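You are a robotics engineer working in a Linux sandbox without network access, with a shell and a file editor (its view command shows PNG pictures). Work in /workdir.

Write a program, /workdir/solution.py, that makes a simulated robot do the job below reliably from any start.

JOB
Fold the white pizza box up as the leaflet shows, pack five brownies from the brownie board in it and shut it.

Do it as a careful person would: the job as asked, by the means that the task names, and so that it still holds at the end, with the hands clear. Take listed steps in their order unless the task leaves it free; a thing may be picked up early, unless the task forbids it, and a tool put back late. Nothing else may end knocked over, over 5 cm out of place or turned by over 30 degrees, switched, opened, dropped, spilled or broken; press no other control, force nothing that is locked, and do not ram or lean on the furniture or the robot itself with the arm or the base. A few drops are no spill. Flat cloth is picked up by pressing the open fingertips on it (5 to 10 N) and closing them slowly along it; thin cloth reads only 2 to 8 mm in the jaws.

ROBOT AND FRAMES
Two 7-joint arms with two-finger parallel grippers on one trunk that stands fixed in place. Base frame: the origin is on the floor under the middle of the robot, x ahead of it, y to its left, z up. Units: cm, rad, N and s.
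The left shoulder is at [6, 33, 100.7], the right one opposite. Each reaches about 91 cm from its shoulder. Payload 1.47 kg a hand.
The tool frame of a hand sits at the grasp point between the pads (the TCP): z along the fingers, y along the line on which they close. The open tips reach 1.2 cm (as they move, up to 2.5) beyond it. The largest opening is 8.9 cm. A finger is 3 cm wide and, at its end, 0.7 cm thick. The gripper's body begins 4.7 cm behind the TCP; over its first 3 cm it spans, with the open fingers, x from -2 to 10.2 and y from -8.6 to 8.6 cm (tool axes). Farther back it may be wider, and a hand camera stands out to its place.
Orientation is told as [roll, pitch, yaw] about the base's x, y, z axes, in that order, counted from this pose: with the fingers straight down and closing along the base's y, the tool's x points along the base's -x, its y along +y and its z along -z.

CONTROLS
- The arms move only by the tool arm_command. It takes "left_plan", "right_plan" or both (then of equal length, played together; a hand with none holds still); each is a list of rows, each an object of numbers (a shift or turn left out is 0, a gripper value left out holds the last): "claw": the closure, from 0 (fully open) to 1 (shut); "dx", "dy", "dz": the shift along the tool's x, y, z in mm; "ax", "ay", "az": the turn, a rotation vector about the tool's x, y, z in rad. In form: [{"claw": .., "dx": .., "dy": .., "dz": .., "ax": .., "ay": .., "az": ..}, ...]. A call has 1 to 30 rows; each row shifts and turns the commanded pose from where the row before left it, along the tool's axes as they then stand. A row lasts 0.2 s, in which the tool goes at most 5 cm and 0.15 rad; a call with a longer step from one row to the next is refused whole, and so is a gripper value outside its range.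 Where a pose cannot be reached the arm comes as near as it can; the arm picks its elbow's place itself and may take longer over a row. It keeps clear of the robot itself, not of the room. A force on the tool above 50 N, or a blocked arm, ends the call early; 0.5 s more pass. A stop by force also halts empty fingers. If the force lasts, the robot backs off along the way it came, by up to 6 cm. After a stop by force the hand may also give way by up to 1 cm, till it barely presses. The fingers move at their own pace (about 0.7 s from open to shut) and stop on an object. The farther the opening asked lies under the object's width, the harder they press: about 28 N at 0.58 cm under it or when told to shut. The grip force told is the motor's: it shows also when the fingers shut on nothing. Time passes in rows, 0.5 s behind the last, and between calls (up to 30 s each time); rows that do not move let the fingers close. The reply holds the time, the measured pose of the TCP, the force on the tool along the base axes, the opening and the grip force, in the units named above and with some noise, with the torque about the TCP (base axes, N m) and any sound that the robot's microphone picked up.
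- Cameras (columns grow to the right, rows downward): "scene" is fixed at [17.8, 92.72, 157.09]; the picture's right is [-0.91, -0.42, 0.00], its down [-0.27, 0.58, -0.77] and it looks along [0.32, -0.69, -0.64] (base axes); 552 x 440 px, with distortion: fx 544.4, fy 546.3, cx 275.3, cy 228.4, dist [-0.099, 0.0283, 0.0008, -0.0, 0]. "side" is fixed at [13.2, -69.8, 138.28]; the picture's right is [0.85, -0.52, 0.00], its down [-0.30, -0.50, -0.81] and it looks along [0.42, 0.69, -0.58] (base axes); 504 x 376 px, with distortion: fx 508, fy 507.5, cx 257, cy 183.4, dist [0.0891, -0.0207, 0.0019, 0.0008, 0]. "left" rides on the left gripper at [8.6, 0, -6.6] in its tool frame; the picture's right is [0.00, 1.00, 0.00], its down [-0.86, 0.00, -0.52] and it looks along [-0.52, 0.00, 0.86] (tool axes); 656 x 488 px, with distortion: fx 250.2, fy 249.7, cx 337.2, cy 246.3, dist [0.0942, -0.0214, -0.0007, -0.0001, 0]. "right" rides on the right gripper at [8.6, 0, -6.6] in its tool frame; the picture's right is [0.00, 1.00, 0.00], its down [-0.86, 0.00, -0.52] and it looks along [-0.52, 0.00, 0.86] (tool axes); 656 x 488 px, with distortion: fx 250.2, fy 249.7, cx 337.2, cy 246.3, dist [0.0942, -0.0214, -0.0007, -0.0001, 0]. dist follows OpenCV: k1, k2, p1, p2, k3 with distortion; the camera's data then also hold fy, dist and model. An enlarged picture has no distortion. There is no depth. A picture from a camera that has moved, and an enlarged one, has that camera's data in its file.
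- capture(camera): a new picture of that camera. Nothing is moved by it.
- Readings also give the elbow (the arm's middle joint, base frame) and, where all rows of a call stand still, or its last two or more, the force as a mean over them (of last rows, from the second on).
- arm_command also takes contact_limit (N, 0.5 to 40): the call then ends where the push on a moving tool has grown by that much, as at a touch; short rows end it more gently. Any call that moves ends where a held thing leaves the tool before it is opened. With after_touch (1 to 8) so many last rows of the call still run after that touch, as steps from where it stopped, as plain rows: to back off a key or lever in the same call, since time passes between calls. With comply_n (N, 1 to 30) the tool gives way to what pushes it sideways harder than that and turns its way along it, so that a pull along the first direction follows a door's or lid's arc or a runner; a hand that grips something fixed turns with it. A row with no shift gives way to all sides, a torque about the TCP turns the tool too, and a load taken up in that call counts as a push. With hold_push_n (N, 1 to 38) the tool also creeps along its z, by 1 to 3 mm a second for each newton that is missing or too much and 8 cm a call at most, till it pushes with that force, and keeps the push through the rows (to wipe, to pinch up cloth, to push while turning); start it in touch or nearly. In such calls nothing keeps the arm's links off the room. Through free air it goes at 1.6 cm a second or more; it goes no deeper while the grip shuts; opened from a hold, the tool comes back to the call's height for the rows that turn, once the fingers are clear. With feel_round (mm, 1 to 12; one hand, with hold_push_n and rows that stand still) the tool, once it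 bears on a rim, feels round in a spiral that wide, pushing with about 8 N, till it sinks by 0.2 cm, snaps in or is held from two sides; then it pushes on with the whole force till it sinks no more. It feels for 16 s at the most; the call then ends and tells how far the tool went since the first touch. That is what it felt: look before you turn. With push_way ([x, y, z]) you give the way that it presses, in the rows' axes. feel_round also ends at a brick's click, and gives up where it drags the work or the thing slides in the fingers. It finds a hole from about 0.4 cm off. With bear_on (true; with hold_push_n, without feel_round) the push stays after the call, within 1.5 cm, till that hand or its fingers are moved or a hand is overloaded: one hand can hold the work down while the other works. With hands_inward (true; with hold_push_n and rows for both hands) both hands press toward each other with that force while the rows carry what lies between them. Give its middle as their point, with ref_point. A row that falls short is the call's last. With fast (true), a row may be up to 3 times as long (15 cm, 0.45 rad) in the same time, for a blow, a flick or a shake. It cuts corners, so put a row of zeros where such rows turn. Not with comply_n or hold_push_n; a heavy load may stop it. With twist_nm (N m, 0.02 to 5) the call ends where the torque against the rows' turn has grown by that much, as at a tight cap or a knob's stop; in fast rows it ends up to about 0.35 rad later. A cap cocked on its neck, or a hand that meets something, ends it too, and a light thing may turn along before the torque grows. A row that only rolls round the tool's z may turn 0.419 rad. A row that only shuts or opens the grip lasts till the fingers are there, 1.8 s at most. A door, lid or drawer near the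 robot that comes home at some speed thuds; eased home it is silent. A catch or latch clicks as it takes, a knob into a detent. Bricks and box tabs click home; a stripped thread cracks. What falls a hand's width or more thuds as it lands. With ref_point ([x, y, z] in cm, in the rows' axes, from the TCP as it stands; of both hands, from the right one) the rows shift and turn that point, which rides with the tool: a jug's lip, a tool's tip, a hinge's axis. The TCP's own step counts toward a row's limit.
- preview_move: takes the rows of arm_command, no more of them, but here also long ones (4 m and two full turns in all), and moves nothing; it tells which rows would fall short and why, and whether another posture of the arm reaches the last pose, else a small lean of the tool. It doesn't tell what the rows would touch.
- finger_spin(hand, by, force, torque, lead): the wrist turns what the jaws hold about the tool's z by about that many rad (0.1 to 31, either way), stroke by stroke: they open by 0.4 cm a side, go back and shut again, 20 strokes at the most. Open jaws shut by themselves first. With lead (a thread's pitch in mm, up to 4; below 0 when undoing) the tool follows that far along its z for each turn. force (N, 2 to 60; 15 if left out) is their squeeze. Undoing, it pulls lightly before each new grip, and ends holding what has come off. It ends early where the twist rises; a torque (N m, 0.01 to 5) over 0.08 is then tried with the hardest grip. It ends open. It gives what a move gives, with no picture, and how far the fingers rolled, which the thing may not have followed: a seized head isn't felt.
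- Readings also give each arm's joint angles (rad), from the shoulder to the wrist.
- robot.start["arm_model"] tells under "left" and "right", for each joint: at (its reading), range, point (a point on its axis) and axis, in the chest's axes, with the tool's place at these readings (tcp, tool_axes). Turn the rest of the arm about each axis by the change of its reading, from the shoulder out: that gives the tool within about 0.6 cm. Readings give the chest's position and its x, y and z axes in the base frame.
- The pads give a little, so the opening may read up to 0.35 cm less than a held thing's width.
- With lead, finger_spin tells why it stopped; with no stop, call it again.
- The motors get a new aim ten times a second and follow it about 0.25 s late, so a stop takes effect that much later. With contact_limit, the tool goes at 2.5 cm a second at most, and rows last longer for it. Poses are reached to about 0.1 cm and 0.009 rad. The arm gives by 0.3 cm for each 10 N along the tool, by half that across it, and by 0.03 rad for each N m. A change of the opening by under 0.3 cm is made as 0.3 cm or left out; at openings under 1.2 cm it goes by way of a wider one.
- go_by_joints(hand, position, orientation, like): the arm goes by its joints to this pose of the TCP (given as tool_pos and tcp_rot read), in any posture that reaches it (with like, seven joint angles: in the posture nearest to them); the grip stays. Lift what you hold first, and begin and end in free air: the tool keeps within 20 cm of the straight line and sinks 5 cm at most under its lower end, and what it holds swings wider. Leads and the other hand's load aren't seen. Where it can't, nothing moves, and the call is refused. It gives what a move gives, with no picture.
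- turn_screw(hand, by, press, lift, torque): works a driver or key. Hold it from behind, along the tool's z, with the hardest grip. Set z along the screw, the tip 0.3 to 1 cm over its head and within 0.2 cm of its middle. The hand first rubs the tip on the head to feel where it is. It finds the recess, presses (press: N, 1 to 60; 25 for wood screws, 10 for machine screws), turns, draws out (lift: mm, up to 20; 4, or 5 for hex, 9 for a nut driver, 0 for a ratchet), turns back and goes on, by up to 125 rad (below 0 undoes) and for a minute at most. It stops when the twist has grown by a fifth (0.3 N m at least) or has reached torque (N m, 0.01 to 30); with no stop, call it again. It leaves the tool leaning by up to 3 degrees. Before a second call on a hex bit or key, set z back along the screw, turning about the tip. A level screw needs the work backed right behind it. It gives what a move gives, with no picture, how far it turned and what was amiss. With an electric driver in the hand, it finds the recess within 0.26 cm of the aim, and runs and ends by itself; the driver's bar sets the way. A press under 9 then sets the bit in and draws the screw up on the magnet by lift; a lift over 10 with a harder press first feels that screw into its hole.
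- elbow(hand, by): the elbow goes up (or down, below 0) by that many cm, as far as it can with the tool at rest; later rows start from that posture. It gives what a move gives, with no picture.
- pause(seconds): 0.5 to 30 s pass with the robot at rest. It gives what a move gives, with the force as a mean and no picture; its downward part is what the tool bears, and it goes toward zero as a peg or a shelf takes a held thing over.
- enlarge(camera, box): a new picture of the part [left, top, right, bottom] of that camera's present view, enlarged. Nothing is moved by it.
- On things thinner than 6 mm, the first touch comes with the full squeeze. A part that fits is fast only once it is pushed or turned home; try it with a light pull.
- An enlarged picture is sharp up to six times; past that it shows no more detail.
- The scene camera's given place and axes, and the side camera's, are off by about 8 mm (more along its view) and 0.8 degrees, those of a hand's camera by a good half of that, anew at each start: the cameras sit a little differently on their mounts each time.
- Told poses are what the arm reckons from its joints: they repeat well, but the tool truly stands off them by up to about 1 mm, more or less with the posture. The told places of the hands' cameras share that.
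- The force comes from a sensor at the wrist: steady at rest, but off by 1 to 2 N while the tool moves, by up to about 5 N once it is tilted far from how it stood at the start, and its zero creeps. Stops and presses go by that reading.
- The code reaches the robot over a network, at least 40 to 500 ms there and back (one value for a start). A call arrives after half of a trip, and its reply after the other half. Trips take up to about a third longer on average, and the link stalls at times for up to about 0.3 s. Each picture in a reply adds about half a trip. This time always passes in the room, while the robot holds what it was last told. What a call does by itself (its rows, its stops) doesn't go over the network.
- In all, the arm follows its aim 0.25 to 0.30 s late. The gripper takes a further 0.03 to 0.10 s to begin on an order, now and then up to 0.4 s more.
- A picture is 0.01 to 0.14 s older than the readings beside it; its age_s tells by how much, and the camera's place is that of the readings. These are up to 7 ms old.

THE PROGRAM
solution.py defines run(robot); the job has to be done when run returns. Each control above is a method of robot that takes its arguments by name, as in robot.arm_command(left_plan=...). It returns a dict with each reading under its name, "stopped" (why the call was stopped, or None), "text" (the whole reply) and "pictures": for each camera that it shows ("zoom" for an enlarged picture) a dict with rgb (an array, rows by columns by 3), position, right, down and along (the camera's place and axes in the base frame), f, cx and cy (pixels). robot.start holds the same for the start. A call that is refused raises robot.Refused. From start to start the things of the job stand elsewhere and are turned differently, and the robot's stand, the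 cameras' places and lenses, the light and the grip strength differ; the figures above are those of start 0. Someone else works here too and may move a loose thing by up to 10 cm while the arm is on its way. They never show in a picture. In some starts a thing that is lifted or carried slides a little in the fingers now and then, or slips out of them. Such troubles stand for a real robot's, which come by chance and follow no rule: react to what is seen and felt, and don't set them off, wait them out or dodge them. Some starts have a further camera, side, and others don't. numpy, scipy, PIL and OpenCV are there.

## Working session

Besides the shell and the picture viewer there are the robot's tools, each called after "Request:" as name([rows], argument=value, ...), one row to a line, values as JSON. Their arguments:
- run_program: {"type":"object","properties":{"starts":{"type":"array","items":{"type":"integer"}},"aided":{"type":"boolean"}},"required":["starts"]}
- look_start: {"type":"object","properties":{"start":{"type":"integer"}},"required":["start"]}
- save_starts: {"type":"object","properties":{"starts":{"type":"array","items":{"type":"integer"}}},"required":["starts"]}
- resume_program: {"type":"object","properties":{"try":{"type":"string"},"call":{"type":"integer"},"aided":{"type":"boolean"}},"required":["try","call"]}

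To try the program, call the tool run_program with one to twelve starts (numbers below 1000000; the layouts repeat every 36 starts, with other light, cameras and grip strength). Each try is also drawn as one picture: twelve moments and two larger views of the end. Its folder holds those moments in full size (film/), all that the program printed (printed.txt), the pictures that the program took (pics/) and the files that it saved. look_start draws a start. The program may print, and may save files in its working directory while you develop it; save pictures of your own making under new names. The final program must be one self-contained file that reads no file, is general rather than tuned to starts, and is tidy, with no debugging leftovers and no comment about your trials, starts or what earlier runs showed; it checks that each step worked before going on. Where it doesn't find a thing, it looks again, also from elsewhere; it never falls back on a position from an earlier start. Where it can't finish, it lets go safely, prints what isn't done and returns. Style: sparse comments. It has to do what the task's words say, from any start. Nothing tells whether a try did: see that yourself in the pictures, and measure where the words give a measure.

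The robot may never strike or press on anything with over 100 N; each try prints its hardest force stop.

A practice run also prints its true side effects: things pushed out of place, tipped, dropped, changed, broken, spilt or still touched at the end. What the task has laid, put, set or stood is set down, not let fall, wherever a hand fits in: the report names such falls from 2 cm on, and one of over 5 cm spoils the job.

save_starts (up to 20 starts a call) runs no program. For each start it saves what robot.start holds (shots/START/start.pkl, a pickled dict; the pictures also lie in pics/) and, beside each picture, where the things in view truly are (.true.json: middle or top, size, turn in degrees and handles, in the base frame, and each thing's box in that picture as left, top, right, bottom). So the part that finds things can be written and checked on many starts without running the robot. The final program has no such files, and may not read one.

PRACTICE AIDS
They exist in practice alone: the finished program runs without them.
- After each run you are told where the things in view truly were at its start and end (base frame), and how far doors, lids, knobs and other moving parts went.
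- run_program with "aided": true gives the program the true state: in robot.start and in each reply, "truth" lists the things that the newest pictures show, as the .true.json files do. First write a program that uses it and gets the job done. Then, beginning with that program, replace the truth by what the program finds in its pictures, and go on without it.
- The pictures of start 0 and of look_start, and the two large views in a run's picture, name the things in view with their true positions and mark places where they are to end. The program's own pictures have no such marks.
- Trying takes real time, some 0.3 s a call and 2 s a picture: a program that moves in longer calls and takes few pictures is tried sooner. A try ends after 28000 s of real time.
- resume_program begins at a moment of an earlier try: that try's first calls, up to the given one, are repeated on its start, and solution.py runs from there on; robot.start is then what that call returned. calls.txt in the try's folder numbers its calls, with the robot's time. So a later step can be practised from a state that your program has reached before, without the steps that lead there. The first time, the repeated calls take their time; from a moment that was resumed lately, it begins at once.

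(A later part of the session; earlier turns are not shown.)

```bash
cd /workdir; for r in 023 024 025 026 034 041 049 050 053 054 055; do echo "=== $r"; d=$(ls -d runs/${r}_*); awk '/^def run\(robot\)/{p=1} p' $d/solution.py | grep -v '^RESUME' | cut -c1-260; done
```

```text
=== 023
def run(robot):
    np.set_printoptions(suppress=True,linewidth=200)
    g=Rig(robot); h='right'
    o=-EY; H=V(0,-9.65,.15); L=10.7; R=rz(90)@R0; u,n=arc(o)
    pt=V(-1.45*np.sign(R[:,0]@o),0,2.5); N=7; T=2
    d,dz=catch(g,h,H,o,L,R,pt,N); H=H+o*d
    g.snap('c',cam=h)
    for a in (3,6,10,15,20,26,33):
        g.move(**{h:g.push(h,H+u(a)*L-n(a)*.15+UP*dz,R,-N*u(a)+T*n(a),pt)})
        if a in (6,15): g.snap('c',cam=h)
    g.snap('c',cam=h)
=== 024
def run(robot):
    np.set_printoptions(suppress=True,linewidth=200)
    g=Rig(robot)
    LH=lean((0,1,0),30)@rz(0)@R0
    g.move(left=[g.at((0,7,2),LH),g.at((0,-3,8),LH),g.at((0,-12.8,8),LH)],right=g.at((0,-23,8),rz(90)@R0))
    hold(g,'left',(0,-12.8),LH,33,(0,-6))
    flap_up(g,'right',(0,-14.78),(0,-1),5.62,90,top=48,wait=2)
    g.move(left=[g.at((0,-12.8,8),LH),g.at((0,7,8),LH)]); g.boxframe()
    hold(g,'left',(0,7),LH,25)
    roll_front(g,'right')
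    g.snap('end'); g.snap('end',cam='left')
=== 025
def run(robot):
    np.set_printoptions(suppress=True,linewidth=200)
    g=Rig(robot)
    LH=lean((0,1,0),30)@rz(0)@R0
    g.move(left=[g.at((0,-12.8,8),LH),g.at((0,0,10),LH)]); g.boxframe()
    a=pinch_side(g,'left',1,5,90,35,80)
    roll_front(g,a)
    g.snap('end'); g.snap('end',cam='right')
=== 026
def run(robot):
    np.set_printoptions(suppress=True,linewidth=200)
    g=Rig(robot); a=(g,1,5,90,35)
    def S(psi,x,y,z):
        R=rz(90+psi)@R0; k=np.sign((rz(90)@R0)[0,1])
        c=[R@V(i*1.45,k*j,1.2) for i in(-1,1) for j in(4.45,5.1)]; m=R@V(0,k*4.7,1.2)
        return g.at((x-m[0],y-min(p[1] for p in c),z+1.2),R,(0,0,0))
    g.move(right=[S(0,-3.5,-5.6,3.1)]+[S(p,-3.5,-5.6,3.1) for p in(15,30,45,60,75,90)],step=2)
    g.snap('swing',cam='right')
    R=rz(180)@R0
    def Pn(w,yin,z): return (*g.at((-3.5,yin-w/2,z),R,(0,0,tip_z(w))),w)
    for w,y,z in((6.5,-6.,2.6),(4.5,-6.6,2.0),(3.2,-7.2,1.6),(2.4,-7.45,1.5)):
        g.move(right=Pn(w,y,z),hold=2)
    g.move(left=(*side_pose(*a,89),3),hold=2)
    for w,y,z in((1.8,-8.,1.5),(1.2,-8.6,1.5),(0,-9.3,1.5)):
        g.move(right=Pn(w,y,z),hold=3); log(g.r['right_grip_force'])
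    g.snap('end',cam='left'); g.snap('end',cam='right')
    g.move(right=Pn(4,-7.3,1.5),hold=3)
=== 034
def run(robot):
    np.set_printoptions(suppress=True,linewidth=200)
    g=Rig(robot); a=(g,1,5,90,35)
    g.move(left=side_pose(*a,89,9)); g.snap('a',P=(0,-10,5),r=14); g.boxframe()
    RL=lean((-.5,1,0),35)@rz(270)@R0
    low=min(((R_:=RL@V(i*1.45,j*.55,0))[2] for i in(-1,1) for j in(-1,1)))
    g.move(left=[(*g.at((-6,4,13),rz(200)@R0),0),g.at((-6.5,-3,10),RL),g.at((-6.5,-9.3,7.2),RL)])
    for z,f in((5.9,5),(5.8,12),(5.7,20),(5.6,27),(5.5,33),(5.5,38)):
        g.move(left=g.push('left',(-6.5,-9.3,z),RL,(0,0,-f)),step=.6)
    g.snap('press',cam='right')
    g.move(left=g.at((-6.5,-8.5,8.5),RL))
    g.move(right=(*g.cmd['right'],3),hold=3)
    g.snap('end',cam='right'); g.shift('right',(0,0,8)); g.snap('end',cam='right')
=== 041
def run(robot):
    np.set_printoptions(suppress=True,linewidth=200)
    g=Rig(robot); g.boxframe(); h='left'; sy=1; R=rz(270)@R0
    for sx,tops in((-1,(140,148,154,160,166,172)),(1,(158,))):
        m=-EX*sx; H=V(sx*9.15,sy*9.33,3.75)
        def C(b,gap=0):
            e=sy*EY*np.cos(D(b))+m*np.sin(D(b)); k=-sy*EY*np.sin(D(b))+m*np.cos(D(b))
            P=H+3.6*e-k*(.15+gap+1.45*abs(k@R[:,0])+1.1*abs(k@R[:,1])); P[2]=3; return P
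        g.move(**{h:[g.at(C(0,1.)+UP*6,R),g.at(C(0,1.),R)]})
        g.move(**{h:[g.at(C(b),R) for b in np.linspace(0,130,10)]},step=2)
        for top in tops:
            g.move(left=[g.at(C(top-8),R),g.at(C(top),R)],hold=2)
            if np.linalg.norm(g.force(h))>12: break
        g.wait(5)
        g.move(**{h:[g.at(C(top-25),R),g.at(C(top-50),R),g.at(C(80),R),g.at(C(80)+UP*6,R)]})
=== 049
def run(robot):
    np.set_printoptions(suppress=True,linewidth=200)
    g=Rig(robot); g.boxframe()
    RH=lean((0,-1,0),30)@rz(180)@R0
    flap2(g,'left',(0,33.1),(0,1),4.3,270,top=92,wait=.5)
    g.snap('flap',P=(0,24,3),r=18); g.boxframe()
    g.move(left=[g.at((-14,36,13),rz(200)@R0),g.at((-14,26,12),R0)],right=[g.at((0,23,3),RH),g.at((3,24,3),RH)])
    hold(g,'right',(3,24),RH,29,(-6,0))
    flap2(g,'left',(-8.73,25.5),(-1,0),4.42,0,top=155)
    g.snap('w1',P=(0,24,3),r=18); g.boxframe()
    g.move(left=[g.at((-13,35,14),R0),g.at((12,35,14),R0),g.at((16,27,12),R0)],right=[g.at((3,24,3),RH),g.at((-3,23,3),RH)])
    hold(g,'right',(-3,23),RH,29,(6,0))
    flap2(g,'left',(8.73,26),(1,0),4.42,0,top=155,wait=5)
    g.move(right=g.at((0,20,12),RH),left=g.at((10,36,14),R0))
    g.move(right=g.at((0,-9,12),rz(180)@R0),left=g.at((0,38,14),rz(180)@R0))
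    g.snap('w2',P=(0,14,3),r=28); g.boxframe()
    pinch_front(g,'right'); lift2(g)
    g.snap('lift',P=(0,14,3),r=28); g.boxframe()
=== 050
def run(robot):
    np.set_printoptions(suppress=True,linewidth=200)
    g=Rig(robot); g.boxframe(); h='right'
    g.move(right=(*g.cmd[h],3),hold=3); g.shift(h,(0,0,10)); g.move(left=(*g.at((0,40,16),rz(180)@R0),0))
    B=[(47.5,-30.3,100),(55.2,-25.2,102),(56.5,-32.5,96),(63.6,-23.8,105),(64.8,-31.1,97)]
    S=[(-5.4,3.8),(0,3.8),(5.4,3.8),(-3,-3),(3,-3)]
    def W(x,y,z,yaw): R=rz(yaw)@R0; return V(x,y,z+2.45),R
    for (x,y,yaw),(sx,sy),ws in zip(B,S,((4.1,),(4.0,),(3.9,),(3.8,),(3.7,))):
        g.move(right=[(*W(x,y,84,yaw+90),5.6),W(x,y,75.3,yaw+90)])
        if sx==-5.4: g.snap('b',cam=h)
        g.move(right=(*g.cmd[h],4.5),hold=3)
        for w in ws:
            g.move(right=(*g.cmd[h],w),hold=4); log('   grip',w,g.r['right_width'],g.r['right_grip_force'])
        g.shift(h,(0,0,1.5)); g.wait(1); log('   grip',w,g.r['right_width'],g.r['right_grip_force'])
        R=rz(180)@R0
        g.move(right=[W(x,y,80.8,yaw+90),g.at((sx,sy,6.8),R),g.at((sx,sy,.7),R)],step=3); log('   grip',w,g.r['right_width'],g.r['right_grip_force'])
        g.move(right=(*g.cmd[h],4.9),hold=3); g.shift(h,(0,0,9))
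    g.snap('end',cam=h); g.snap('end',P=(0,-12,2),r=25)
=== 053
def run(robot):
    np.set_printoptions(suppress=True,linewidth=200)
    g=Rig(robot); g.snap('s',P=(0,-10,3),r=16); g.boxframe()
    LH=lean((0,1,0),40)@rz(0)@R0
    g.move(left=(*g.at((0,-11.8,9),LH),0))
    hold(g,'left',(0,-11.8),LH,29,(0,-6))
    flap2(g,'right',(0,-14.78),(0,-1),5.62,90,top=130,wait=4)
    g.snap('wt',P=(0,-12,3),r=16)
    unhold(g,'left',(0,-11.8),LH,2); g.shift('left',(0,3,6))
    LH=lean((0,1,0),30)@rz(0)@R0
    g.move(left=(*g.at((0,4,8),LH),0))
    hold(g,'left',(0,4),LH,28,(0,-3))
    front_up(g,'right')
    g.snap('fw',P=(0,-12,3),r=16)
    S=lambda *a: strad(g,*a); Y=-9.85; h='right'
    g.move(right=[S(-17,12,35,8.9),S(-16,3,35,8.9)])
    g.snap('s0',P=(0,-10,5),r=14)
    g.move(right=[S(-13.5,3,35,8.9),S(-11.5,3.6,35,8.9),S(Y,4.2,35,8.9)],step=1.5)
    g.snap('up',P=(0,-10,5),r=14)
    for a in ((4.2,35,5.8),(4.2,20,5),(4,0,4.4),(3.4,0,4),(2.9,0,3.6),(2.4,0,3.1),(2,0,2.7),(1.7,0,2.2),(1.5,0,1.8),(1.4,0,1.3)):
        if g.move(right=S(Y,*a),step=1.5,hold=1): break
        if a[0] in(4,2.4): g.snap('roll',P=(0,-10,5),r=14)
    p,R,_=S(Y,1.4,0,.95)
    g.move(right=(p,R,0),hold=3)
    g.snap('pinch',P=(0,-10,5),r=14)
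    g.move(right=(p,R,3),hold=3); g.shift(h,(0,0,8))
    g.snap('end',P=(0,-10,5),r=14)
=== 054
def run(robot):
    np.set_printoptions(suppress=True,linewidth=200)
    g=Rig(robot); a=(g,1,5,90,35)
    g.move(left=side_pose(*a,89,9)); g.snap('a',P=(0,-10,5),r=14); g.boxframe()
    RL=lean((-.5,1,0),35)@rz(270)@R0
    g.move(left=[(*g.at((-6,4,13),rz(200)@R0),0),g.at((-6.5,-3,10),RL),g.at((-6.5,-9.4,7.2),RL)])
    g.move(right=(*g.cmd['right'],1.05),hold=3); log(g.r['right_grip_force'])
    for z,f in((6.1,3),(6.0,8),(5.9,13),(5.8,18),(5.7,23),(5.6,27),(5.5,31),(5.5,35),(5.4,40)):
        g.move(left=g.push('left',(-6.5,-9.4,z),RL,(0,0,-f)),step=.6); log(g.r['right_grip_force'],g.r['right_width'])
        if 'click' in g.r['text']: break
    g.snap('press',cam='right')
    g.move(left=g.at((-6.5,-8.5,8.5),RL))
    g.move(right=(*g.cmd['right'],3),hold=3)
    g.snap('end',cam='right')
=== 055
def run(robot):
    np.set_printoptions(suppress=True,linewidth=200)
    g=Rig(robot); h='right'
    g.shift(h,(0,.3,-1.05),step=.4)
    g.move(right=(*g.cmd[h],0),hold=3); log(g.r['right_grip_force'])
    for i in range(3):
        g.move(right=g.cmd[h],hold=6); log(g.r['right_grip_force'])
    g.shift(h,(0,-.7,0),step=.3)
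    for dz in(.3,.3,-.3,-.3,-.3):
        g.shift(h,(0,0,dz),step=.15); log(g.r['right_grip_force'])
    g.snap('end',cam='left')
```

```bash
cd /workdir; cat B L show.py tr.py; cat t_find.py t_tab.py; ls runs/055_start24; cat runs/055_start24/log.txt | cut -c1-250
```

```text
#!/usr/bin/env python3
# ./B [run call]  builds solution.py (experiment), optionally with the rig state of a run's call inlined
import sys,pickle,glob,os,time
os.chdir('/workdir'); res=None
if len(sys.argv)>2:
    f=open(glob.glob('runs/'+sys.argv[1]+'*/state.pkl')[0],'rb')
    while True:
        try: st=pickle.load(f)
        except EOFError: break
        if st[0]<=int(sys.argv[2]): res=(int(sys.argv[2]),)+st[1:]
    res=pickle.dumps(res)
src=f'RESUME={res!r}\n'+''.join(open(x).read() for x in ('lib.py','ops.py','e.py'))
compile(src,'s','exec'); open('solution.py','w').write(src); print(time.ctime())
#!/bin/bash
d=$(ls -dt /workdir/runs/* | head -1); f=$(find $d -name log.txt); cat $f
import sys,glob,cv2,numpy as np,os
d=sorted(glob.glob('runs/*'),key=os.path.getmtime)[-1] if len(sys.argv)<2 or sys.argv[1]=='-' else glob.glob('runs/'+sys.argv[1]+'*')[0]
fs=sorted(glob.glob(d+'/**/snap_*.png',recursive=True))
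if len(sys.argv)>2: fs=[fs[int(i)] for i in sys.argv[2].split(',')] if ':' not in sys.argv[2] else eval('fs['+sys.argv[2]+']')
W=int(sys.argv[3]) if len(sys.argv)>3 else 400; H=int(W*.78); nc=min(len(fs),1600//W)
ims=[]
for f in fs:
    im=cv2.resize(cv2.imread(f),(W,H),interpolation=cv2.INTER_AREA); cv2.putText(im,os.path.basename(f)[5:-4],(3,14),0,0.5,(0,0,255),1); ims.append(im)
while len(ims)%nc: ims.append(ims[0]*0)
cv2.imwrite('v/a.png',np.vstack([np.hstack(ims[i:i+nc]) for i in range(0,len(ims),nc)]))
print(d,len(fs))
import json,glob
def truth(s):
    d={}
    for f in sorted(glob.glob(f'shots/{s}/pics/*.true.json')):
        for t in json.load(open(f))['things']:
            t=dict(t); t.pop('box',None)
            d[(t['name'],tuple(t.get('centre',t.get('top',[]))))]=t
    return list(d.values())
import pickle,time,sys
exec(open('src/geo.py').read()+open('src/eyes.py').read())
from tr import truth
def hands(r): return {h:(np.array(r[h+'_tool_pos']),Rotation.from_euler('xyz',r[h+'_tcp_rot']).as_matrix()@FINGERS_DOWN,r[h+'_width']) for h in HANDS}
def draw(v,box):
    im=np.ascontiguousarray(v.rgb[:,:,::-1].astype(np.uint8)); im[v.hidden]//=2; im=cv2.resize(im,None,fx=2,fy=2)
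    o=Outline(v,folded(box.frame,box.angles)); off,cl=o.measure(v,2)
    for p,f,c,d in zip(o.pixels,o.free,cl,off): cv2.circle(im,tuple((p*2+.5).round().astype(int)),2,((0,160,0) if f else (255,0,0)) if c*np.exp(-.5*(d/1.6)**2)>.5 else (0,0,255),-1)
    return im
if __name__=='__main__':
  for s in eval(sys.argv[1]):
    st=pickle.load(open(f'shots/{s}/start.pkl','rb')); t0=time.time()
    V=[View(st['pictures'][h],h,hands(st),np.zeros(6)) for h in HANDS]
    box=Box(Frame((56,3,74))); box.search(V,20,60); t1=time.time(); c=box.frame
    box.fit(V,height=True,mounts=[v.mount for v in V])
    b=[t for t in truth(s) if t['name']=='white pizza box'][0]
    se,to=box.agreement(V)
    print(s,(c.origin[:2]-b['centre'][:2]).round(1),round(c.yaw-b['yaw']),(box.frame.origin-[*b['centre'][:2],74]).round(2),round(box.frame.yaw-b['yaw'],1),round(se/to,2),to,'t %.1f %.1f'%(t1-t0,time.time()-t1))
  cv2.imwrite('v/a.png',np.hstack([cv2.resize(draw(v,box),(800,595),interpolation=cv2.INTER_AREA) for v in V]))
from t_find import *
exec(open('src/table.py').read())
ims=[]
for s in range(36):
    st=pickle.load(open(f'shots/{s}/start.pkl','rb'))
    V=[View(st['pictures'][h],h,hands(st),np.zeros(6)) for h in HANDS]
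    b=[t for t in truth(s) if t['name']=='white pizza box'][0]
    box=Box(Frame((*b['centre'][:2],74),b['yaw'])); box.fit(V,mounts=[v.mount for v in V])
    for v in V:
        w=box.white(v)
        if w is not None: v.balance(w)
    T=TableTop(V,box)
    im=np.zeros((*T.room.shape,3),np.uint8); im[T.inset>0]=(90,150,200); im[T.room==0]=(0,0,200)
    loc=box.frame.local(T.cells); im[np.any([p.covers(loc) for p in PANELS.values()],0)]=255
    im=np.ascontiguousarray(im[::-1,::-1][20:,10:-10]); cv2.putText(im,str(s),(2,12),0,.45,(255,255,0),1); ims.append(im)
    j=np.searchsorted(T.Y,10); e=T.X[np.argmax(T.inset[:,j]>0)]
    sub=T.room[:,np.searchsorted(T.Y,0):np.searchsorted(T.Y,30)]; lf=T.X[np.argmax((sub==0).sum(1)>20)]
    print(s,e,lf-e,end=' | ')
cv2.imwrite('v/a.png',np.vstack([np.hstack(ims[i:i+6]) for i in range(0,36,6)]))
calls.txt
data.pkl
film
film.png
log.txt
pics
printed.txt
snap_084_end.png
solution.py
state.pkl
[73] t=143.0 r: tip [-3.38 -8.63  0.82] F [-0.6 -2.2  7.2] w 2.59  fw=89 iw=63 lfe=90 ls=90 rbe=-1 rfe=90 rs=90 wt=96
[74] t=144.6 r: tip [-3.4  -8.62  0.81] F [-0.1 -2.3  6.7] w 2.24  fw=89 iw=78 lfe=90 ls=89 rbe=-1 rfe=90 rs=89 wt=86
18.0
[75] t=146.7 r: tip [-3.38 -8.66  0.81] F [-1.5 -2.5  6.9] w 1.98  fw=89 iw=86 lfe=90 ls=89 rbe=-1 rfe=90 rs=89 wt=81
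17.7
[76] t=148.8 r: tip [-3.38 -8.66  0.81] F [-1.5 -2.5  6.9] w 1.95  fw=89 iw=88 lfe=90 ls=88 rbe=-1 rfe=90 rs=88 wt=80
16.6
[77] t=152.2 r: tip [-3.37 -8.62  0.77] F [ 0.2 -0.8  2.5] w 0.96  fw=90 iw=110 lfe=90 ls=88 rbe=-1 rfe=90 rs=88 wt=70
11.6
[78] t=153.5 r: tip [-3.45 -8.98  0.74] F [-0.2  3.   5.3] w 0.93  fw=90 iw=108 lfe=90 ls=88 rbe=-1 rfe=90 rs=88 wt=72
[79] t=154.5 r: tip [-3.57 -9.15  0.75] F [-0.5 -0.9  3.4] w 0.93  fw=90 iw=108 lfe=90 ls=88 rbe=-1 rfe=90 rs=88 wt=73
16.7
[80] t=155.6 r: tip [-3.52 -9.11  1.04] F [ 0.1  0.4 -0.6] w 0.93  fw=90 iw=108 lfe=90 ls=88 rbe=-1 rfe=90 rs=88 wt=73
17.1
[81] t=156.7 r: tip [-3.61 -9.13  0.73] F [ 0.3  0.2 -0.3] w 0.93  fw=90 iw=107 lfe=90 ls=88 rbe=-1 rfe=90 rs=88 wt=73
17.2
[82] t=157.7 r: tip [-3.56 -9.1   0.72] F [-1.9 -1.2  5.6] w 0.93  fw=90 iw=107 lfe=90 ls=88 rbe=-1 rfe=90 rs=88 wt=73
17.2
[83] t=158.8 r: tip [-3.5  -9.07  0.73] F [-3.1 -1.7  9.6] w 0.93  fw=90 iw=107 lfe=90 ls=88 rbe=-1 rfe=90 rs=88 wt=73
16.7
[84] SNAP end fw=90 iw=107 lfe=90 ls=88 rbe=-1 rfe=90 rs=88 wt=73 [([51.8, 9.7, 74.2], 0.0, 0)]
```

View /workdir/start0/pics/000_scene.png

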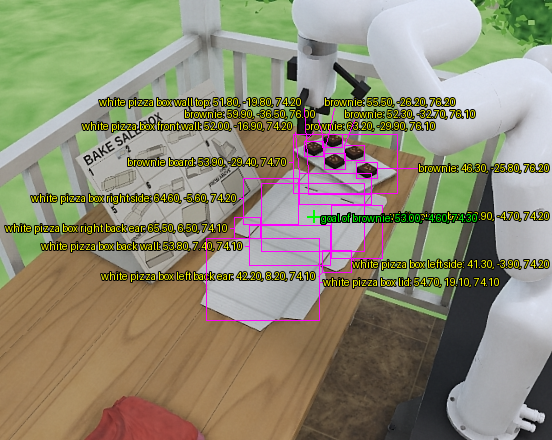

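```bash
cd /workdir; for r in 025 026 054; do echo == $r; cut -c1-220 runs/${r}_*/log.txt; done; python3 show.py 025 : 400
```

```text
== 025
[55] t=110.7 l: tip [-0.16  0.2  10.01] F [ 1.5  0.  -0.9] w 0.0  iw=15 lfe=84 ls=78 rfe=81 rs=78 wt=6
[56] t=114.4 l: tip [9.55 5.15 2.95] F [ 1.8 -0.1 -1.4] w 4.0  iw=15 lfe=84 rbe=-1 rfe=81 rs=78 wt=6
[57] t=116.2 l: tip [9.47 5.16 2.9 ] F [ 1.5  0.3 -1.6] w 0.29  iw=15 lfe=84 rbe=-1 rfe=81 rs=80 wt=6
[58] t=118.7 r: tip [ -6.93 -22.86  -1.11] F [ 0.   0.3 -0.3] w 8.9  iw=15 lfe=84 rbe=-1 rfe=81 rs=80 wt=6
[59] t=124.9 r: tip [-7.92 -9.58  4.96] F [ 0.6 -0.8  3.4] w 8.9  fw=65 iw=33 lfe=84 ls=78 rbe=-1 rfe=83 rs=79 wt=21
[60] t=126.1 l: tip [9.28 5.37 3.04] F [ 4.3  2.1 -1.2] w 0.29 r: tip [-6.09 -9.46  4.78] F [-3.2 -0.9  2.2] w 8.93  bw=-1 fw=76 iw=28 lfe=87 ls=84 rbe=-1 rfe=89 rs=89 wt=17
[61] SNAP f90 bw=-1 fw=76 iw=27 lfe=87 ls=84 rbe=-1 rfe=89 rs=89 wt=17 [([51.8, 9.7, 74.2], 0.0, 0)]
[62] t=127.6 r: tip [-6.06 -7.91  4.75] F [-2.  -1.1  1.8] w 8.93  bw=-1 fw=87 iw=25 lfe=89 ls=86 rbe=-1 rfe=89 rs=89 wt=16
[63] t=128.8 r: tip [-5.37 -6.68  4.29] F [-2.6 -2.3  3.3] w 8.9  fw=90 iw=34 lfe=91 ls=86 rbe=-1 rfe=90 rs=89 wt=26
[64] t=130.3 r: tip [-4.73 -5.07  3.34] F [-1.1 -2.1  3.8] w 8.93  fw=90 iw=34 lfe=91 ls=87 rbe=-1 rfe=90 rs=89 wt=56
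[65] t=131.6 r: tip [-4.89 -4.    2.22] F [-1.7 -0.6  3.5] w 8.99  fw=90 iw=32 lfe=90 ls=90 rbe=-1 rfe=90 rs=89 wt=84
[66] SNAP roll fw=90 iw=32 lfe=90 ls=90 rbe=-1 rfe=90 rs=89 wt=84 [([51.6, 9.5, 74.2], 0.0, 0)]
[67] t=133.2 r: tip [-4.91 -5.09  0.93] F [0.2 2.9 2.7] w 8.99  fw=90 iw=43 lfe=90 ls=90 rbe=-1 rfe=90 rs=90 wt=96
[68] t=134.3 r: tip [-4.93 -6.09  0.38] F [-0.3  3.4  2. ] w 8.96  fw=90 iw=58 lfe=90 ls=90 rbe=-1 rfe=90 rs=90 wt=96
[69] SNAP roll fw=90 iw=58 lfe=90 ls=90 rbe=-1 rfe=90 rs=90 wt=96 [([51.7, 9.2, 74.2], 1.0, 0)]
[70] t=135.5 r: tip [-4.95 -6.61  0.35] F [0.  6.6 3. ] w 8.93  fw=90 iw=62 lfe=90 ls=90 rbe=-1 rfe=90 rs=90 wt=96
[71] t=136.3 r: tip [-4.99 -6.88  0.35] F [0.4 7.8 2.8] w 8.93  fw=89 iw=64 lfe=90 ls=90 rbe=-1 rfe=90 rs=90 wt=96
[73] SNAP end fw=89 iw=64 lfe=90 ls=90 rbe=-1 rfe=90 rs=90 wt=96 [([51.7, 8.8, 74.1], 2.0, 0)]
[74] SNAP end fw=89 iw=64 lfe=90 ls=90 rbe=-1 rfe=90 rs=90 wt=96 [([51.7, 8.8, 74.1], 2.0, 0)]
== 026
[66] t=135.0 r: tip [ -3.57 -10.09   1.78] F [-0.9  1.1  2. ] w 8.9  fw=87 iw=31 lfe=89 ls=89 rbe=-1 rfe=89 rs=89 wt=92
[67] SNAP swing fw=87 iw=31 lfe=89 ls=89 rbe=-1 rfe=89 rs=89 wt=92 [([51.7, 9.3, 74.2], 1.0, 0)]
[68] t=136.5 r: tip [-3.57 -9.27  2.19] F [-0.1  2.4  1.4] w 6.56  fw=88 iw=36 lfe=90 ls=89 rbe=-1 rfe=89 rs=89 wt=93
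[69] t=137.7 r: tip [-3.51 -8.91  2.  ] F [-0.4  1.5  3.1] w 4.51  fw=88 iw=45 lfe=90 ls=90 rbe=-1 rfe=90 rs=90 wt=95
[70] t=139.0 r: tip [-3.54 -8.76  1.72] F [-0.6  2.9  2.6] w 3.26  fw=88 iw=51 lfe=90 ls=90 rbe=-1 rfe=90 rs=90 wt=96
[71] t=140.3 r: tip [-3.55 -8.79  1.62] F [-1.   0.7  2.8] w 2.56  fw=89 iw=60 lfe=90 ls=90 rbe=-1 rfe=90 rs=90 wt=96
[72] t=141.7 l: tip [9.09 5.16 2.99] F [ 1.7 -0.1 -1.2] w 3.01  fw=89 iw=60 lfe=90 ls=90 rbe=-1 rfe=90 rs=90 wt=97
[73] t=143.2 r: tip [-3.55 -8.99  1.59] F [-0.4  0.9  1.8] w 2.27  fw=89 iw=64 lfe=90 ls=90 rbe=-1 rfe=90 rs=90 wt=96
10.9
[74] t=144.6 r: tip [-3.53 -9.22  1.59] F [0.  1.5 2.1] w 2.18  fw=89 iw=69 lfe=90 ls=90 rbe=-1 rfe=90 rs=90 wt=93
19.5
[75] t=146.1 r: tip [-3.53 -9.23  1.59] F [-0.2  1.6  4. ] w 2.18  fw=89 iw=69 lfe=90 ls=89 rbe=-1 rfe=90 rs=89 wt=92
18.9
[76] SNAP end fw=89 iw=69 lfe=90 ls=89 rbe=-1 rfe=90 rs=89 wt=92 [([51.9, 9.0, 74.1], 0.0, 0)]
[77] SNAP end fw=89 iw=70 lfe=90 ls=89 rbe=-1 rfe=90 rs=89 wt=92 [([51.9, 9.0, 74.1], 0.0, 0)]
[78] t=148.8 r: tip [-3.51 -9.19  1.65] F [-0.5  1.   1.3] w 4.03  fw=88 iw=61 lfe=89 ls=89 rbe=-1 rfe=89 rs=89 wt=86
== 054
[99] t=170.8 l: tip [ 9.06  5.14 11.94] F [ 1.7  0.1 -1.3] w 3.01  bw=-1 fw=91 iw=128 lfe=90 ls=90 rbe=-1 rfe=90 rs=90 wt=43
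[101] SNAP a bw=-1 fw=91 iw=128 lfe=90 ls=90 rbe=-1 rfe=90 rs=90 wt=45 [([51.4, 9.7, 74.2], 0.0, 0)]
[102] t=177.4 l: tip [-6.72 -9.18  7.18] F [-0.6  2.   0.1] w 0.0  fw=90 iw=121 lbe=1 lfe=90 ls=91 rfe=90 rs=91 wt=58
[103] t=178.8 r: tip [-1.01 -9.22  1.4 ] F [ 2.3 -0.6  0. ] w 1.34  fw=90 iw=124 lbe=1 lfe=90 ls=89 rfe=90 rs=89 wt=49
7.4
[104] t=180.3 l: tip [-6.7  -9.17  6.04] F [-1.   2.1  0.7] w 0.0  fw=90 iw=123 lbe=1 lfe=90 ls=89 rfe=90 rs=89 wt=52
10.2 1.15
[105] t=181.2 l: tip [-6.76 -9.17  5.83] F [-0.8  1.9  4. ] w 0.0  fw=90 iw=122 lbe=1 lfe=90 ls=89 rfe=90 rs=89 wt=52
4.3 1.25
[106] t=182.0 l: tip [-6.77 -9.19  5.75] F [-0.9  1.9 10.6] w 0.0  fw=90 iw=122 lbe=1 lfe=90 ls=89 rfe=90 rs=89 wt=53
4.2 1.25
[107] t=182.9 l: tip [-6.77 -9.18  5.71] F [-2.   1.6 15.9] w 0.0 (r F [ 3. -2. -0.])  fw=90 iw=121 lbe=1 lfe=90 ls=89 rfe=90 rs=89 wt=55
2.5 1.15
[108] t=183.8 l: tip [-6.74 -9.18  5.63] F [-3.   3.2 24.8] w 0.0 (r F [ 3. -2.  0.])  fw=90 iw=114 lbe=1 lfe=90 ls=88 rfe=90 rs=88 wt=63
2.3 1.12
[109] t=184.6 l: tip [-6.75 -9.15  5.56] F [-2.2  3.  29.4] w 0.0  fw=90 iw=108 lbe=1 lfe=90 ls=88 rfe=90 rs=88 wt=70
1.6 1.12
[110] t=185.5 l: tip [-6.75 -9.16  5.55] F [-4.9  5.3 39.3] w 0.0 (r F [ 3. -2. -0.])  fw=90 iw=108 lbe=1 lfe=90 ls=88 rfe=90 rs=88 wt=70
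1.2 1.12
[111] t=186.8 l: tip [-6.74 -9.15  5.55] F [-5.7  5.  39.3] w 0.0 (r F [ 4. -2. -0.])  fw=90 iw=108 lbe=1 lfe=90 ls=88 rfe=90 rs=88 wt=70
2.8 1.09
[112] t=188.1 l: tip [-6.59 -9.03  5.44] F [0.3 1.5 1.6] w 0.0 stopped in row 1 (right hand): the held thing left the tool; the commanded pose is now the measured one fw=90 iw=87 lbe=1 lfe=90 ls=90 rfe=90 rs=90 wt=92 hea
0.0 1.09
[113] SNAP press fw=90 iw=87 lbe=1 lfe=90 ls=90 rfe=90 rs=90 wt=92 [([51.6, 9.7, 74.2], 0.0, 0)]
[114] t=189.2 l: tip [-6.52 -8.51  8.3 ] F [ 1.9 -0.2 -1. ] w 0.0  fw=90 iw=87 lbe=1 lfe=90 ls=90 rfe=90 rs=90 wt=92
[115] t=190.9 r: tip [-1.11 -9.25  1.31] F [ 0.1  0.  -0.1] w 2.94  fw=90 iw=87 lbe=1 lfe=90 ls=90 rfe=90 rs=90 wt=92
[116] SNAP end fw=90 iw=87 lbe=1 lfe=90 ls=90 rfe=90 rs=90 wt=92 [([51.6, 9.8, 74.2], 0.0, 0)]
runs/025_start24 5
```

View /workdir/v/a.png

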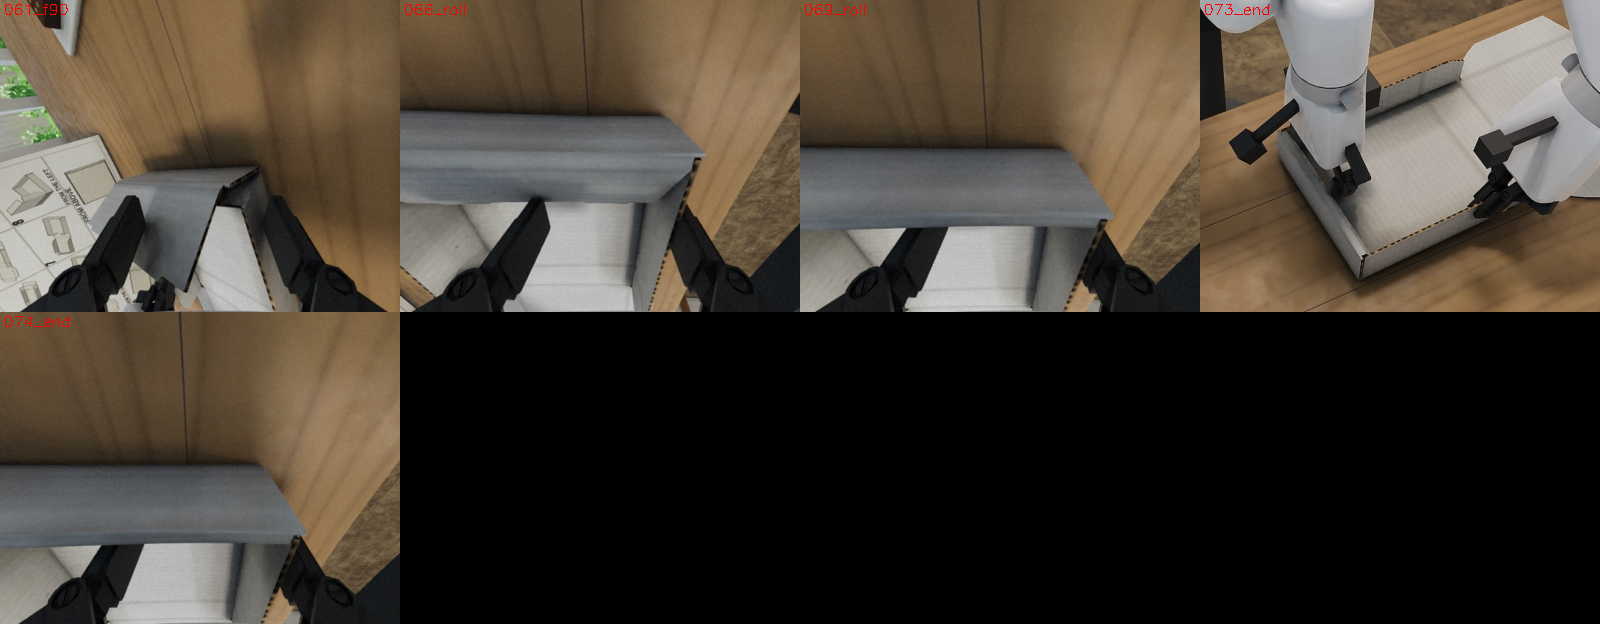

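```bash
cd /workdir; for r in 021 022 052; do echo "=== $r"; d=$(ls -d runs/${r}_*); awk '/^def run\(robot\)/{p=1} p' $d/solution.py | grep -v '^RESUME' | cut -c1-260; done; cut -c1-200 runs/052_*/log.txt | head -70; echo; cut -c1-230 runs/051_*/log.txt
```

```text
=== 021
def run(robot):
    np.set_printoptions(suppress=True,linewidth=200)
    g=Rig(robot); g.boxframe()
    RH=lean((0,-1,0),30)@rz(180)@R0
    g.move(right=g.at((3,-2,10),RH),left=g.at((-16,3,14),R0),claw={'left':1,'right':1})
    hold(g,'right',(3,-2),RH,33,(-6,0))
    flap_up(g,'left',(-9.15,2),(-1,0),5.1,0)
    g.snap('near',cam='left'); g.boxframe()
    g.move(left=[g.at((-12,12,14),R0),g.at((12,12,14),R0),g.at((16,3,12),R0)],right=[g.at((3,-2,3),RH),g.at((-3,-2,3),RH)])
    hold(g,'right',(-3,-2),RH,33,(6,0))
    flap_up(g,'left',(9.15,2),(1,0),5.1,0)
    g.snap('far',cam='left'); g.boxframe()
    LH=lean((0,1,0),30)@rz(0)@R0
    g.move(left=[g.at((10,12,12),R0),g.at((0,7,10),LH)],right=[g.at((-3,-2,10),RH),g.at((-11,-13,12),rz(90)@R0)])
    hold(g,'left',(0,7),LH,20)
    ear_in(g,'right',-1,-1,90)
    g.snap('ear1',cam='right')
    ear_in(g,'right',1,-1,90)
    g.snap('ear2',cam='right'); g.snap('ears')
=== 022
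def run(robot):
    np.set_printoptions(suppress=True,linewidth=200)
    g=Rig(robot)
    RH=lean((0,-1,0),30)@rz(180)@R0
    g.move(left=[g.at((10,12,12),R0),g.at((-9,7,12),lean(EY,35)@rz(90)@R0)],right=[g.at((-3,-2,10),RH),g.at((-11,-13,12),rz(90)@R0)])
    for sx in (-1,1):
        P,R=pinch_side(g,'left',sx,6,90,35)
        ear_in(g,'right',sx,-1,90)
        unpinch(g,'left',P,R)
        g.snap('ear',cam='right'); g.boxframe()
    LH=lean((0,1,0),30)@rz(0)@R0
    g.move(left=(*g.at((0,7,10),LH),0),right=g.at((0,-20,10),rz(90)@R0))
    hold(g,'left',(0,7),LH,25)
    roll_front(g,'right')
    g.snap('end')
=== 052
def run(robot):
    np.set_printoptions(suppress=True,linewidth=200)
    g=Rig(robot); g.boxframe()
    RH=lean((0,-1,0),30)@rz(180)@R0
    g.move(left=(*g.at((-15,10,16),R0),0),right=(*g.at((3,-14,18),RH),0))
    for sx in(-1,1):
        g.move(right=g.at((-3*sx,-3,8),RH),left=[g.at((sx*16,14,14),R0),g.at((sx*16,3,10),R0)])
        hold(g,'right',(-3*sx,-3),RH,29,(6*sx,0))
        flap2(g,'left',(9.15*sx,3),(sx,0),5.1,0,top=158)
        unhold(g,'right',(-3*sx,-3),RH)
        g.move(left=g.at((sx*16,14,14),R0))
        g.snap('side'); g.boxframe()
[1] t=5.5 l: tip [-14.91  10.11  16.1 ] F [ 0.3  0.2 -0.2] w 0.0 r: tip [  2.92 -13.88  17.98] F [-0.2 -0.9 -0.1] w 0.0  
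[2] t=8.4 l: tip [-15.87   3.16  10.09] F [ 0.1 -0.1  0.1] w 0.0 r: tip [ 2.94 -3.03  7.93] F [-0.4 -0.8 -0.1] w 0.0  
[3] t=9.4 r: tip [ 2.96 -3.02  1.36] F [-0.5 -0.8 -0.3] w 0.0  
[4] t=11.7 r: tip [ 2.96 -3.02  0.28] F [ 4.4 -0.2 27.1] w 0.0  
[5] t=13.2 l: tip [-16.39   3.13   0.84] F [ 0.1 -0.1  0. ] w 0.0 (r F [ 4. -0. 28.])  
[6] t=15.3 l: tip [-15.36   3.11   0.17] F [-11.8  -0.1   0.1] w 0.0 (r F [ 4. -3. 28.])  
  edge [-13.91   3.12   0.17] [-11.9   0.    0.1]
[7] t=16.2 l: tip [-15.18   3.2    0.02] F [-16.7   1.2   5.3] w 0.0 (r F [ 5. -3. 28.])  
  edge [-13.73   3.21   0.01] [-16.8   1.3   5.3]
[8] t=17.0 l: tip [-15.13   3.22   0.03] F [-17.5   1.9   3.9] w 0.0 (r F [ 5. -2. 28.])  
  edge [-13.69   3.23   0.02] [-17.6   2.    3.9]
[9] t=18.7 l: tip [-13.27   3.16   3.11] F [-0.2 -0.1  0. ] w 0.0 (r F [ 5. -4. 28.])  ls=5
[10] t=20.6 l: tip [-15.92   3.06   0.4 ] F [0.3 0.  0.1] w 0.0 (r F [ 5. -3. 28.])  ls=5
[11] t=23.6 l: tip [-6.24  3.13  1.72] F [ 0.  -0.1 -0.1] w 0.0 (r F [ 6. -3. 28.])  ls=5
[12] wait [ 0.  -0.3  0.1] [ 5.8 -3.1 28. ]
[13] t=31.3 l: tip [-15.53   3.1    9.25] F [0.1 0.  0.2] w 0.0 (r F [ 6. -3. 28.])  ls=5
[14] t=32.9 r: tip [ 3.01 -3.01  9.47] F [ 0.  -0.7 -0.3] w 0.0  ls=5
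[15] t=34.4 l: tip [-15.83  14.11  14.05] F [ 0.1 -0.2  0.2] w 0.0  ls=5
[16] SNAP side ls=5 [([52.8, 9.9, 74.2], -3.0, 0)]
[17] t=37.6 l: tip [16.24  3.21 10.11] F [0.1 0.3 0.2] w 0.0 r: tip [-3.03 -3.01  7.9 ] F [ 0.1 -0.9  0. ] w 0.0  ls=5
[18] t=38.7 r: tip [-2.93 -2.98  1.3 ] F [-0.2 -0.8  0. ] w 0.0  ls=5
[19] t=40.7 r: tip [-3.07 -2.98  0.29] F [-6.7  0.4 27.2] w 0.0  ls=5
[20] t=42.2 l: tip [16.66  3.13  0.77] F [ 0.1 -0.1 -0.1] w 0.0 (r F [-7. -0. 27.])  ls=5
[21] t=44.3 l: tip [15.72  3.08 -0.03] F [13.8  0.6  1.8] w 0.0 (r F [-7. -1. 27.])  ls=5
  edge [14.27  3.08 -0.02] [13.7  0.7  1.9]
[22] t=45.1 l: tip [15.71  3.09 -0.03] F [13.9  0.6  2.1] w 0.0 (r F [-7. -1. 27.])  ls=5
  edge [14.26  3.09 -0.02] [13.8  0.7  2.2]
[23] t=46.0 l: tip [15.71  3.09 -0.03] F [13.6  0.9  1.9] w 0.0 (r F [-7. -1. 27.])  ls=5
  edge [14.26  3.09 -0.02] [13.5  1.   2. ]
[24] t=46.9 l: tip [15.71  3.1  -0.04] F [13.4  0.6  2. ] w 0.0 (r F [-7. -1. 27.])  ls=5
[25] t=48.5 l: tip [14.75  3.24  2.65] F [14.6  1.4  2.8] w 0.0 (r F [-9. -3. 28.])  ls=5 rs=32
[26] t=49.7 l: tip [16.83  3.07  0.32] F [-0.   0.6 -0.3] w 0.0 (r F [-9. -2. 28.])  ls=5 rs=10
[27] t=52.6 l: tip [7.61 3.1  2.73] F [ 5.2  0.4 10.5] w 0.0 (r F [-8. -2. 28.])  ls=5 rbe=-6 rfe=-6 rs=139
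[28] wait [3.8 0.8 9.5] [-8.4 -2.  27.7]
[29] t=60.3 l: tip [16.3   3.16  9.24] F [-0.1 -0.2 -0.4] w 0.0 (r F [-8. -2. 28.])  ls=5 rbe=-3 rfe=-3 rs=82
[30] t=62.1 r: tip [-2.97 -3.04  9.5 ] F [-0.3 -0.7 -0.1] w 0.0  ls=5 rbe=-3 rfe=-3 rs=82
[31] t=63.6 l: tip [16.11 14.09 14.01] F [0.1 0.  0. ] w 0.0  ls=5 rbe=-3 rfe=-3 rs=82
[32] SNAP side ls=5 rbe=-3 rfe=-3 rs=82 [([52.6, 9.8, 74.2], -2.0, 0)]

[232] t=420.5 l: tip [-0.17 34.44  1.36] F [ 1.5  0.1 -1.1] w 0.0 r: tip [ -0.01 -10.9    2.  ] F [-0.  -1.2 -0.4] w 5.95  fw=90 iw=102 lf=47 lfe=90 lid=-2 llw=91 rfe=90 rlw=90 wt=77
[233] t=423.4 l: tip [-0.13 20.31 18.02] F [ 1.   0.5 -1. ] w 0.0  fw=90 iw=102 lf=47 lfe=90 lid=11 llw=91 rfe=90 rlw=90 wt=77
[234] t=425.4 l: tip [-0.11  5.46 17.54] F [ 1.2  1.1 -0.7] w 0.0  fw=90 iw=102 lf=47 lfe=90 lid=23 llw=91 rfe=90 rlw=90 wt=77
[236] SNAP up fw=90 iw=102 lf=47 lfe=90 lid=23 llw=91 rfe=90 rlw=90 wt=77 [([51.1, 2.3, 74.2], 1.0, 0)]
[237] t=428.2 l: tip [-0.09 -1.88  9.47] F [1.5 0.4 0. ] w 0.0  fw=90 iw=102 lf=47 lfe=90 lid=70 llw=91 rfe=90 rlw=90 wt=77
[238] t=431.1 l: tip [-0.08  9.36  5.54] F [ 0.7 -3.9 18.3] w 0.0  bw=86 fw=90 iw=102 lbe=89 lf=46 lfe=90 rbe=89 rfe=90 wt=77
[239] SNAP stamp bw=86 fw=90 iw=102 lbe=89 lf=46 lfe=90 rbe=89 rfe=90 wt=77 [([51.1, 2.4, 74.1], 1.0, 0)]
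[240] t=432.7 r: tip [  0.02 -13.98   6.88] F [-0.  -0.2  0. ] w 5.95 (l F [ 1. -4. 18.])  bw=86 fw=90 iw=102 lbe=89 lf=46 lfe=90 lid=76 rbe=89 wt=77
[241] t=433.8 r: tip [ -0.02 -12.33   6.78] F [-0.2 -0.5 -0.3] w 5.95 (l F [ 1. -3. 18.])  bw=86 fw=90 iw=102 lbe=89 lf=46 lfe=90 lid=76 rbe=89 wt=77
[242] t=434.9 r: tip [ -0.01 -11.65   6.13] F [-0.  -2.2 -0.2] w 5.95 (l F [ 0. -2. 19.])  bw=86 fw=90 iw=102 lbe=89 lf=59 lfe=90 lid=76 rbe=89 wt=77
[243] t=435.9 r: tip [ -0.02 -10.74   5.55] F [ 0.4 -2.9 -0.7] w 5.95 (l F [-0. -1. 20.])  bw=86 fw=90 iw=102 lbe=89 lf=74 lfe=90 rbe=89 rfe=90 wt=77
[244] t=436.9 r: tip [-0.02 -9.83  5.34] F [ 1.2 -3.5 -1.3] w 5.95 (l F [-1.  0. 20.])  bw=86 fw=90 iw=102 lbe=89 lf=87 lfe=90 rbe=89 rfe=90 wt=77
[245] t=438.1 r: tip [-0.08 -9.84  4.99] F [ 1.8 -2.8  4.6] w 6.02 (l F [ 0. -2. 19.])  bw=86 fw=90 iw=102 lbe=89 lf=89 lfe=90 rbe=89 rfe=90 wt=77
[246] SNAP tuck bw=86 fw=90 iw=102 lbe=89 lf=89 lfe=90 rbe=89 rfe=90 wt=77 [([51.1, 2.4, 74.1], 1.0, 0)]
[247] t=440.2 l: tip [-0.11  0.08  8.84] F [0.2 3.5 2.4] w 0.0 (r F [ 0. -2.  6.])  fw=90 iw=102 lf=96 lfe=90 lid=70 llw=90 rfe=90 rlw=90 wt=77
[248] t=441.0 l: tip [-0.11 -0.11  8.48] F [-0.2  3.7  4.9] w 0.0 (r F [ 0. -3.  6.])  fw=90 iw=102 lf=99 lfe=90 lid=72 llw=90 rfe=90 rlw=90 wt=77
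[249] t=441.9 l: tip [-0.09 -0.33  7.75] F [0.9 2.3 2.8] w 0.0 (r F [-0. -3.  6.])  fw=90 iw=102 lf=101 lfe=90 lid=77 llw=90 rfe=90 rlw=90 wt=77
[250] t=442.8 l: tip [-0.08 -0.47  7.2 ] F [-0.6  2.9  4.6] w 0.0 (r F [-0. -3.  6.])  fw=90 iw=102 lf=102 lfe=90 lid=80 llw=90 rfe=90 rlw=90 wt=77
[251] t=443.6 l: tip [-0.07 -0.54  6.78] F [-2.1  4.8  8.2] w 0.0 (r F [-0. -3.  6.])  fw=90 iw=102 lf=105 lfe=90 lid=83 llw=90 rfe=90 rlw=90 wt=77
[252] t=444.5 r: tip [-0.05 -9.93  5.62] F [-0.3 -1.7 -1.3] w 5.95  fw=90 iw=102 lf=92 lfe=90 lid=87 llw=90 rfe=90 rlw=90 wt=77
[253] t=445.8 r: tip [ -0.05 -13.25   8.36] F [-0.1 -0.4 -0.2] w 5.95  fw=90 iw=102 lf=90 lid=89 llw=90 ls=90 rlw=90 rs=91 wt=77
[254] t=448.0 l: tip [-0.02 -0.77  5.4 ] F [-2.   1.4 19.4] w 0.0  fw=90 iw=102 lf=86 lid=94 llw=90 ls=90 rlw=90 rs=91 wt=77
[255] SNAP shut fw=90 iw=102 lf=86 lid=94 llw=90 ls=90 rlw=90 rs=91 wt=77 [([51.1, 2.4, 74.1], 1.0, 0)]
[256] t=449.2 l: tip [-0.3  -0.57 10.31] F [ 0.7 -0.1 -0.8] w 0.0  fw=90 iw=102 lf=85 lfe=90 lid=94 llw=90 rfe=90 rlw=90 wt=77
[257] wait [ 0.8  0.2 -0.7] [-0.1 -0.5 -0.3]
[258] t=456.1 l: tip [-0.28  9.36 16.36] F [ 0.9 -0.3 -0.5] w 0.0  bw=88 fw=90 iw=102 lbe=90 lf=85 lfe=90 lid=94 rfe=90 wt=77
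[259] SNAP end bw=88 fw=90 iw=102 lbe=90 lf=85 lfe=90 lid=94 rfe=90 wt=77 [([51.0, 2.6, 74.1], 1.0, 0)]
[260] wait [ 0.8 -0.1 -0.7] [-0.2 -0.2  0. ]
[261] SNAP end bw=88 fw=90 iw=102 lbe=90 lf=85 lfe=90 lid=94 rfe=90 wt=77 [([51.0, 2.6, 74.1], 1.0, 0)]
```

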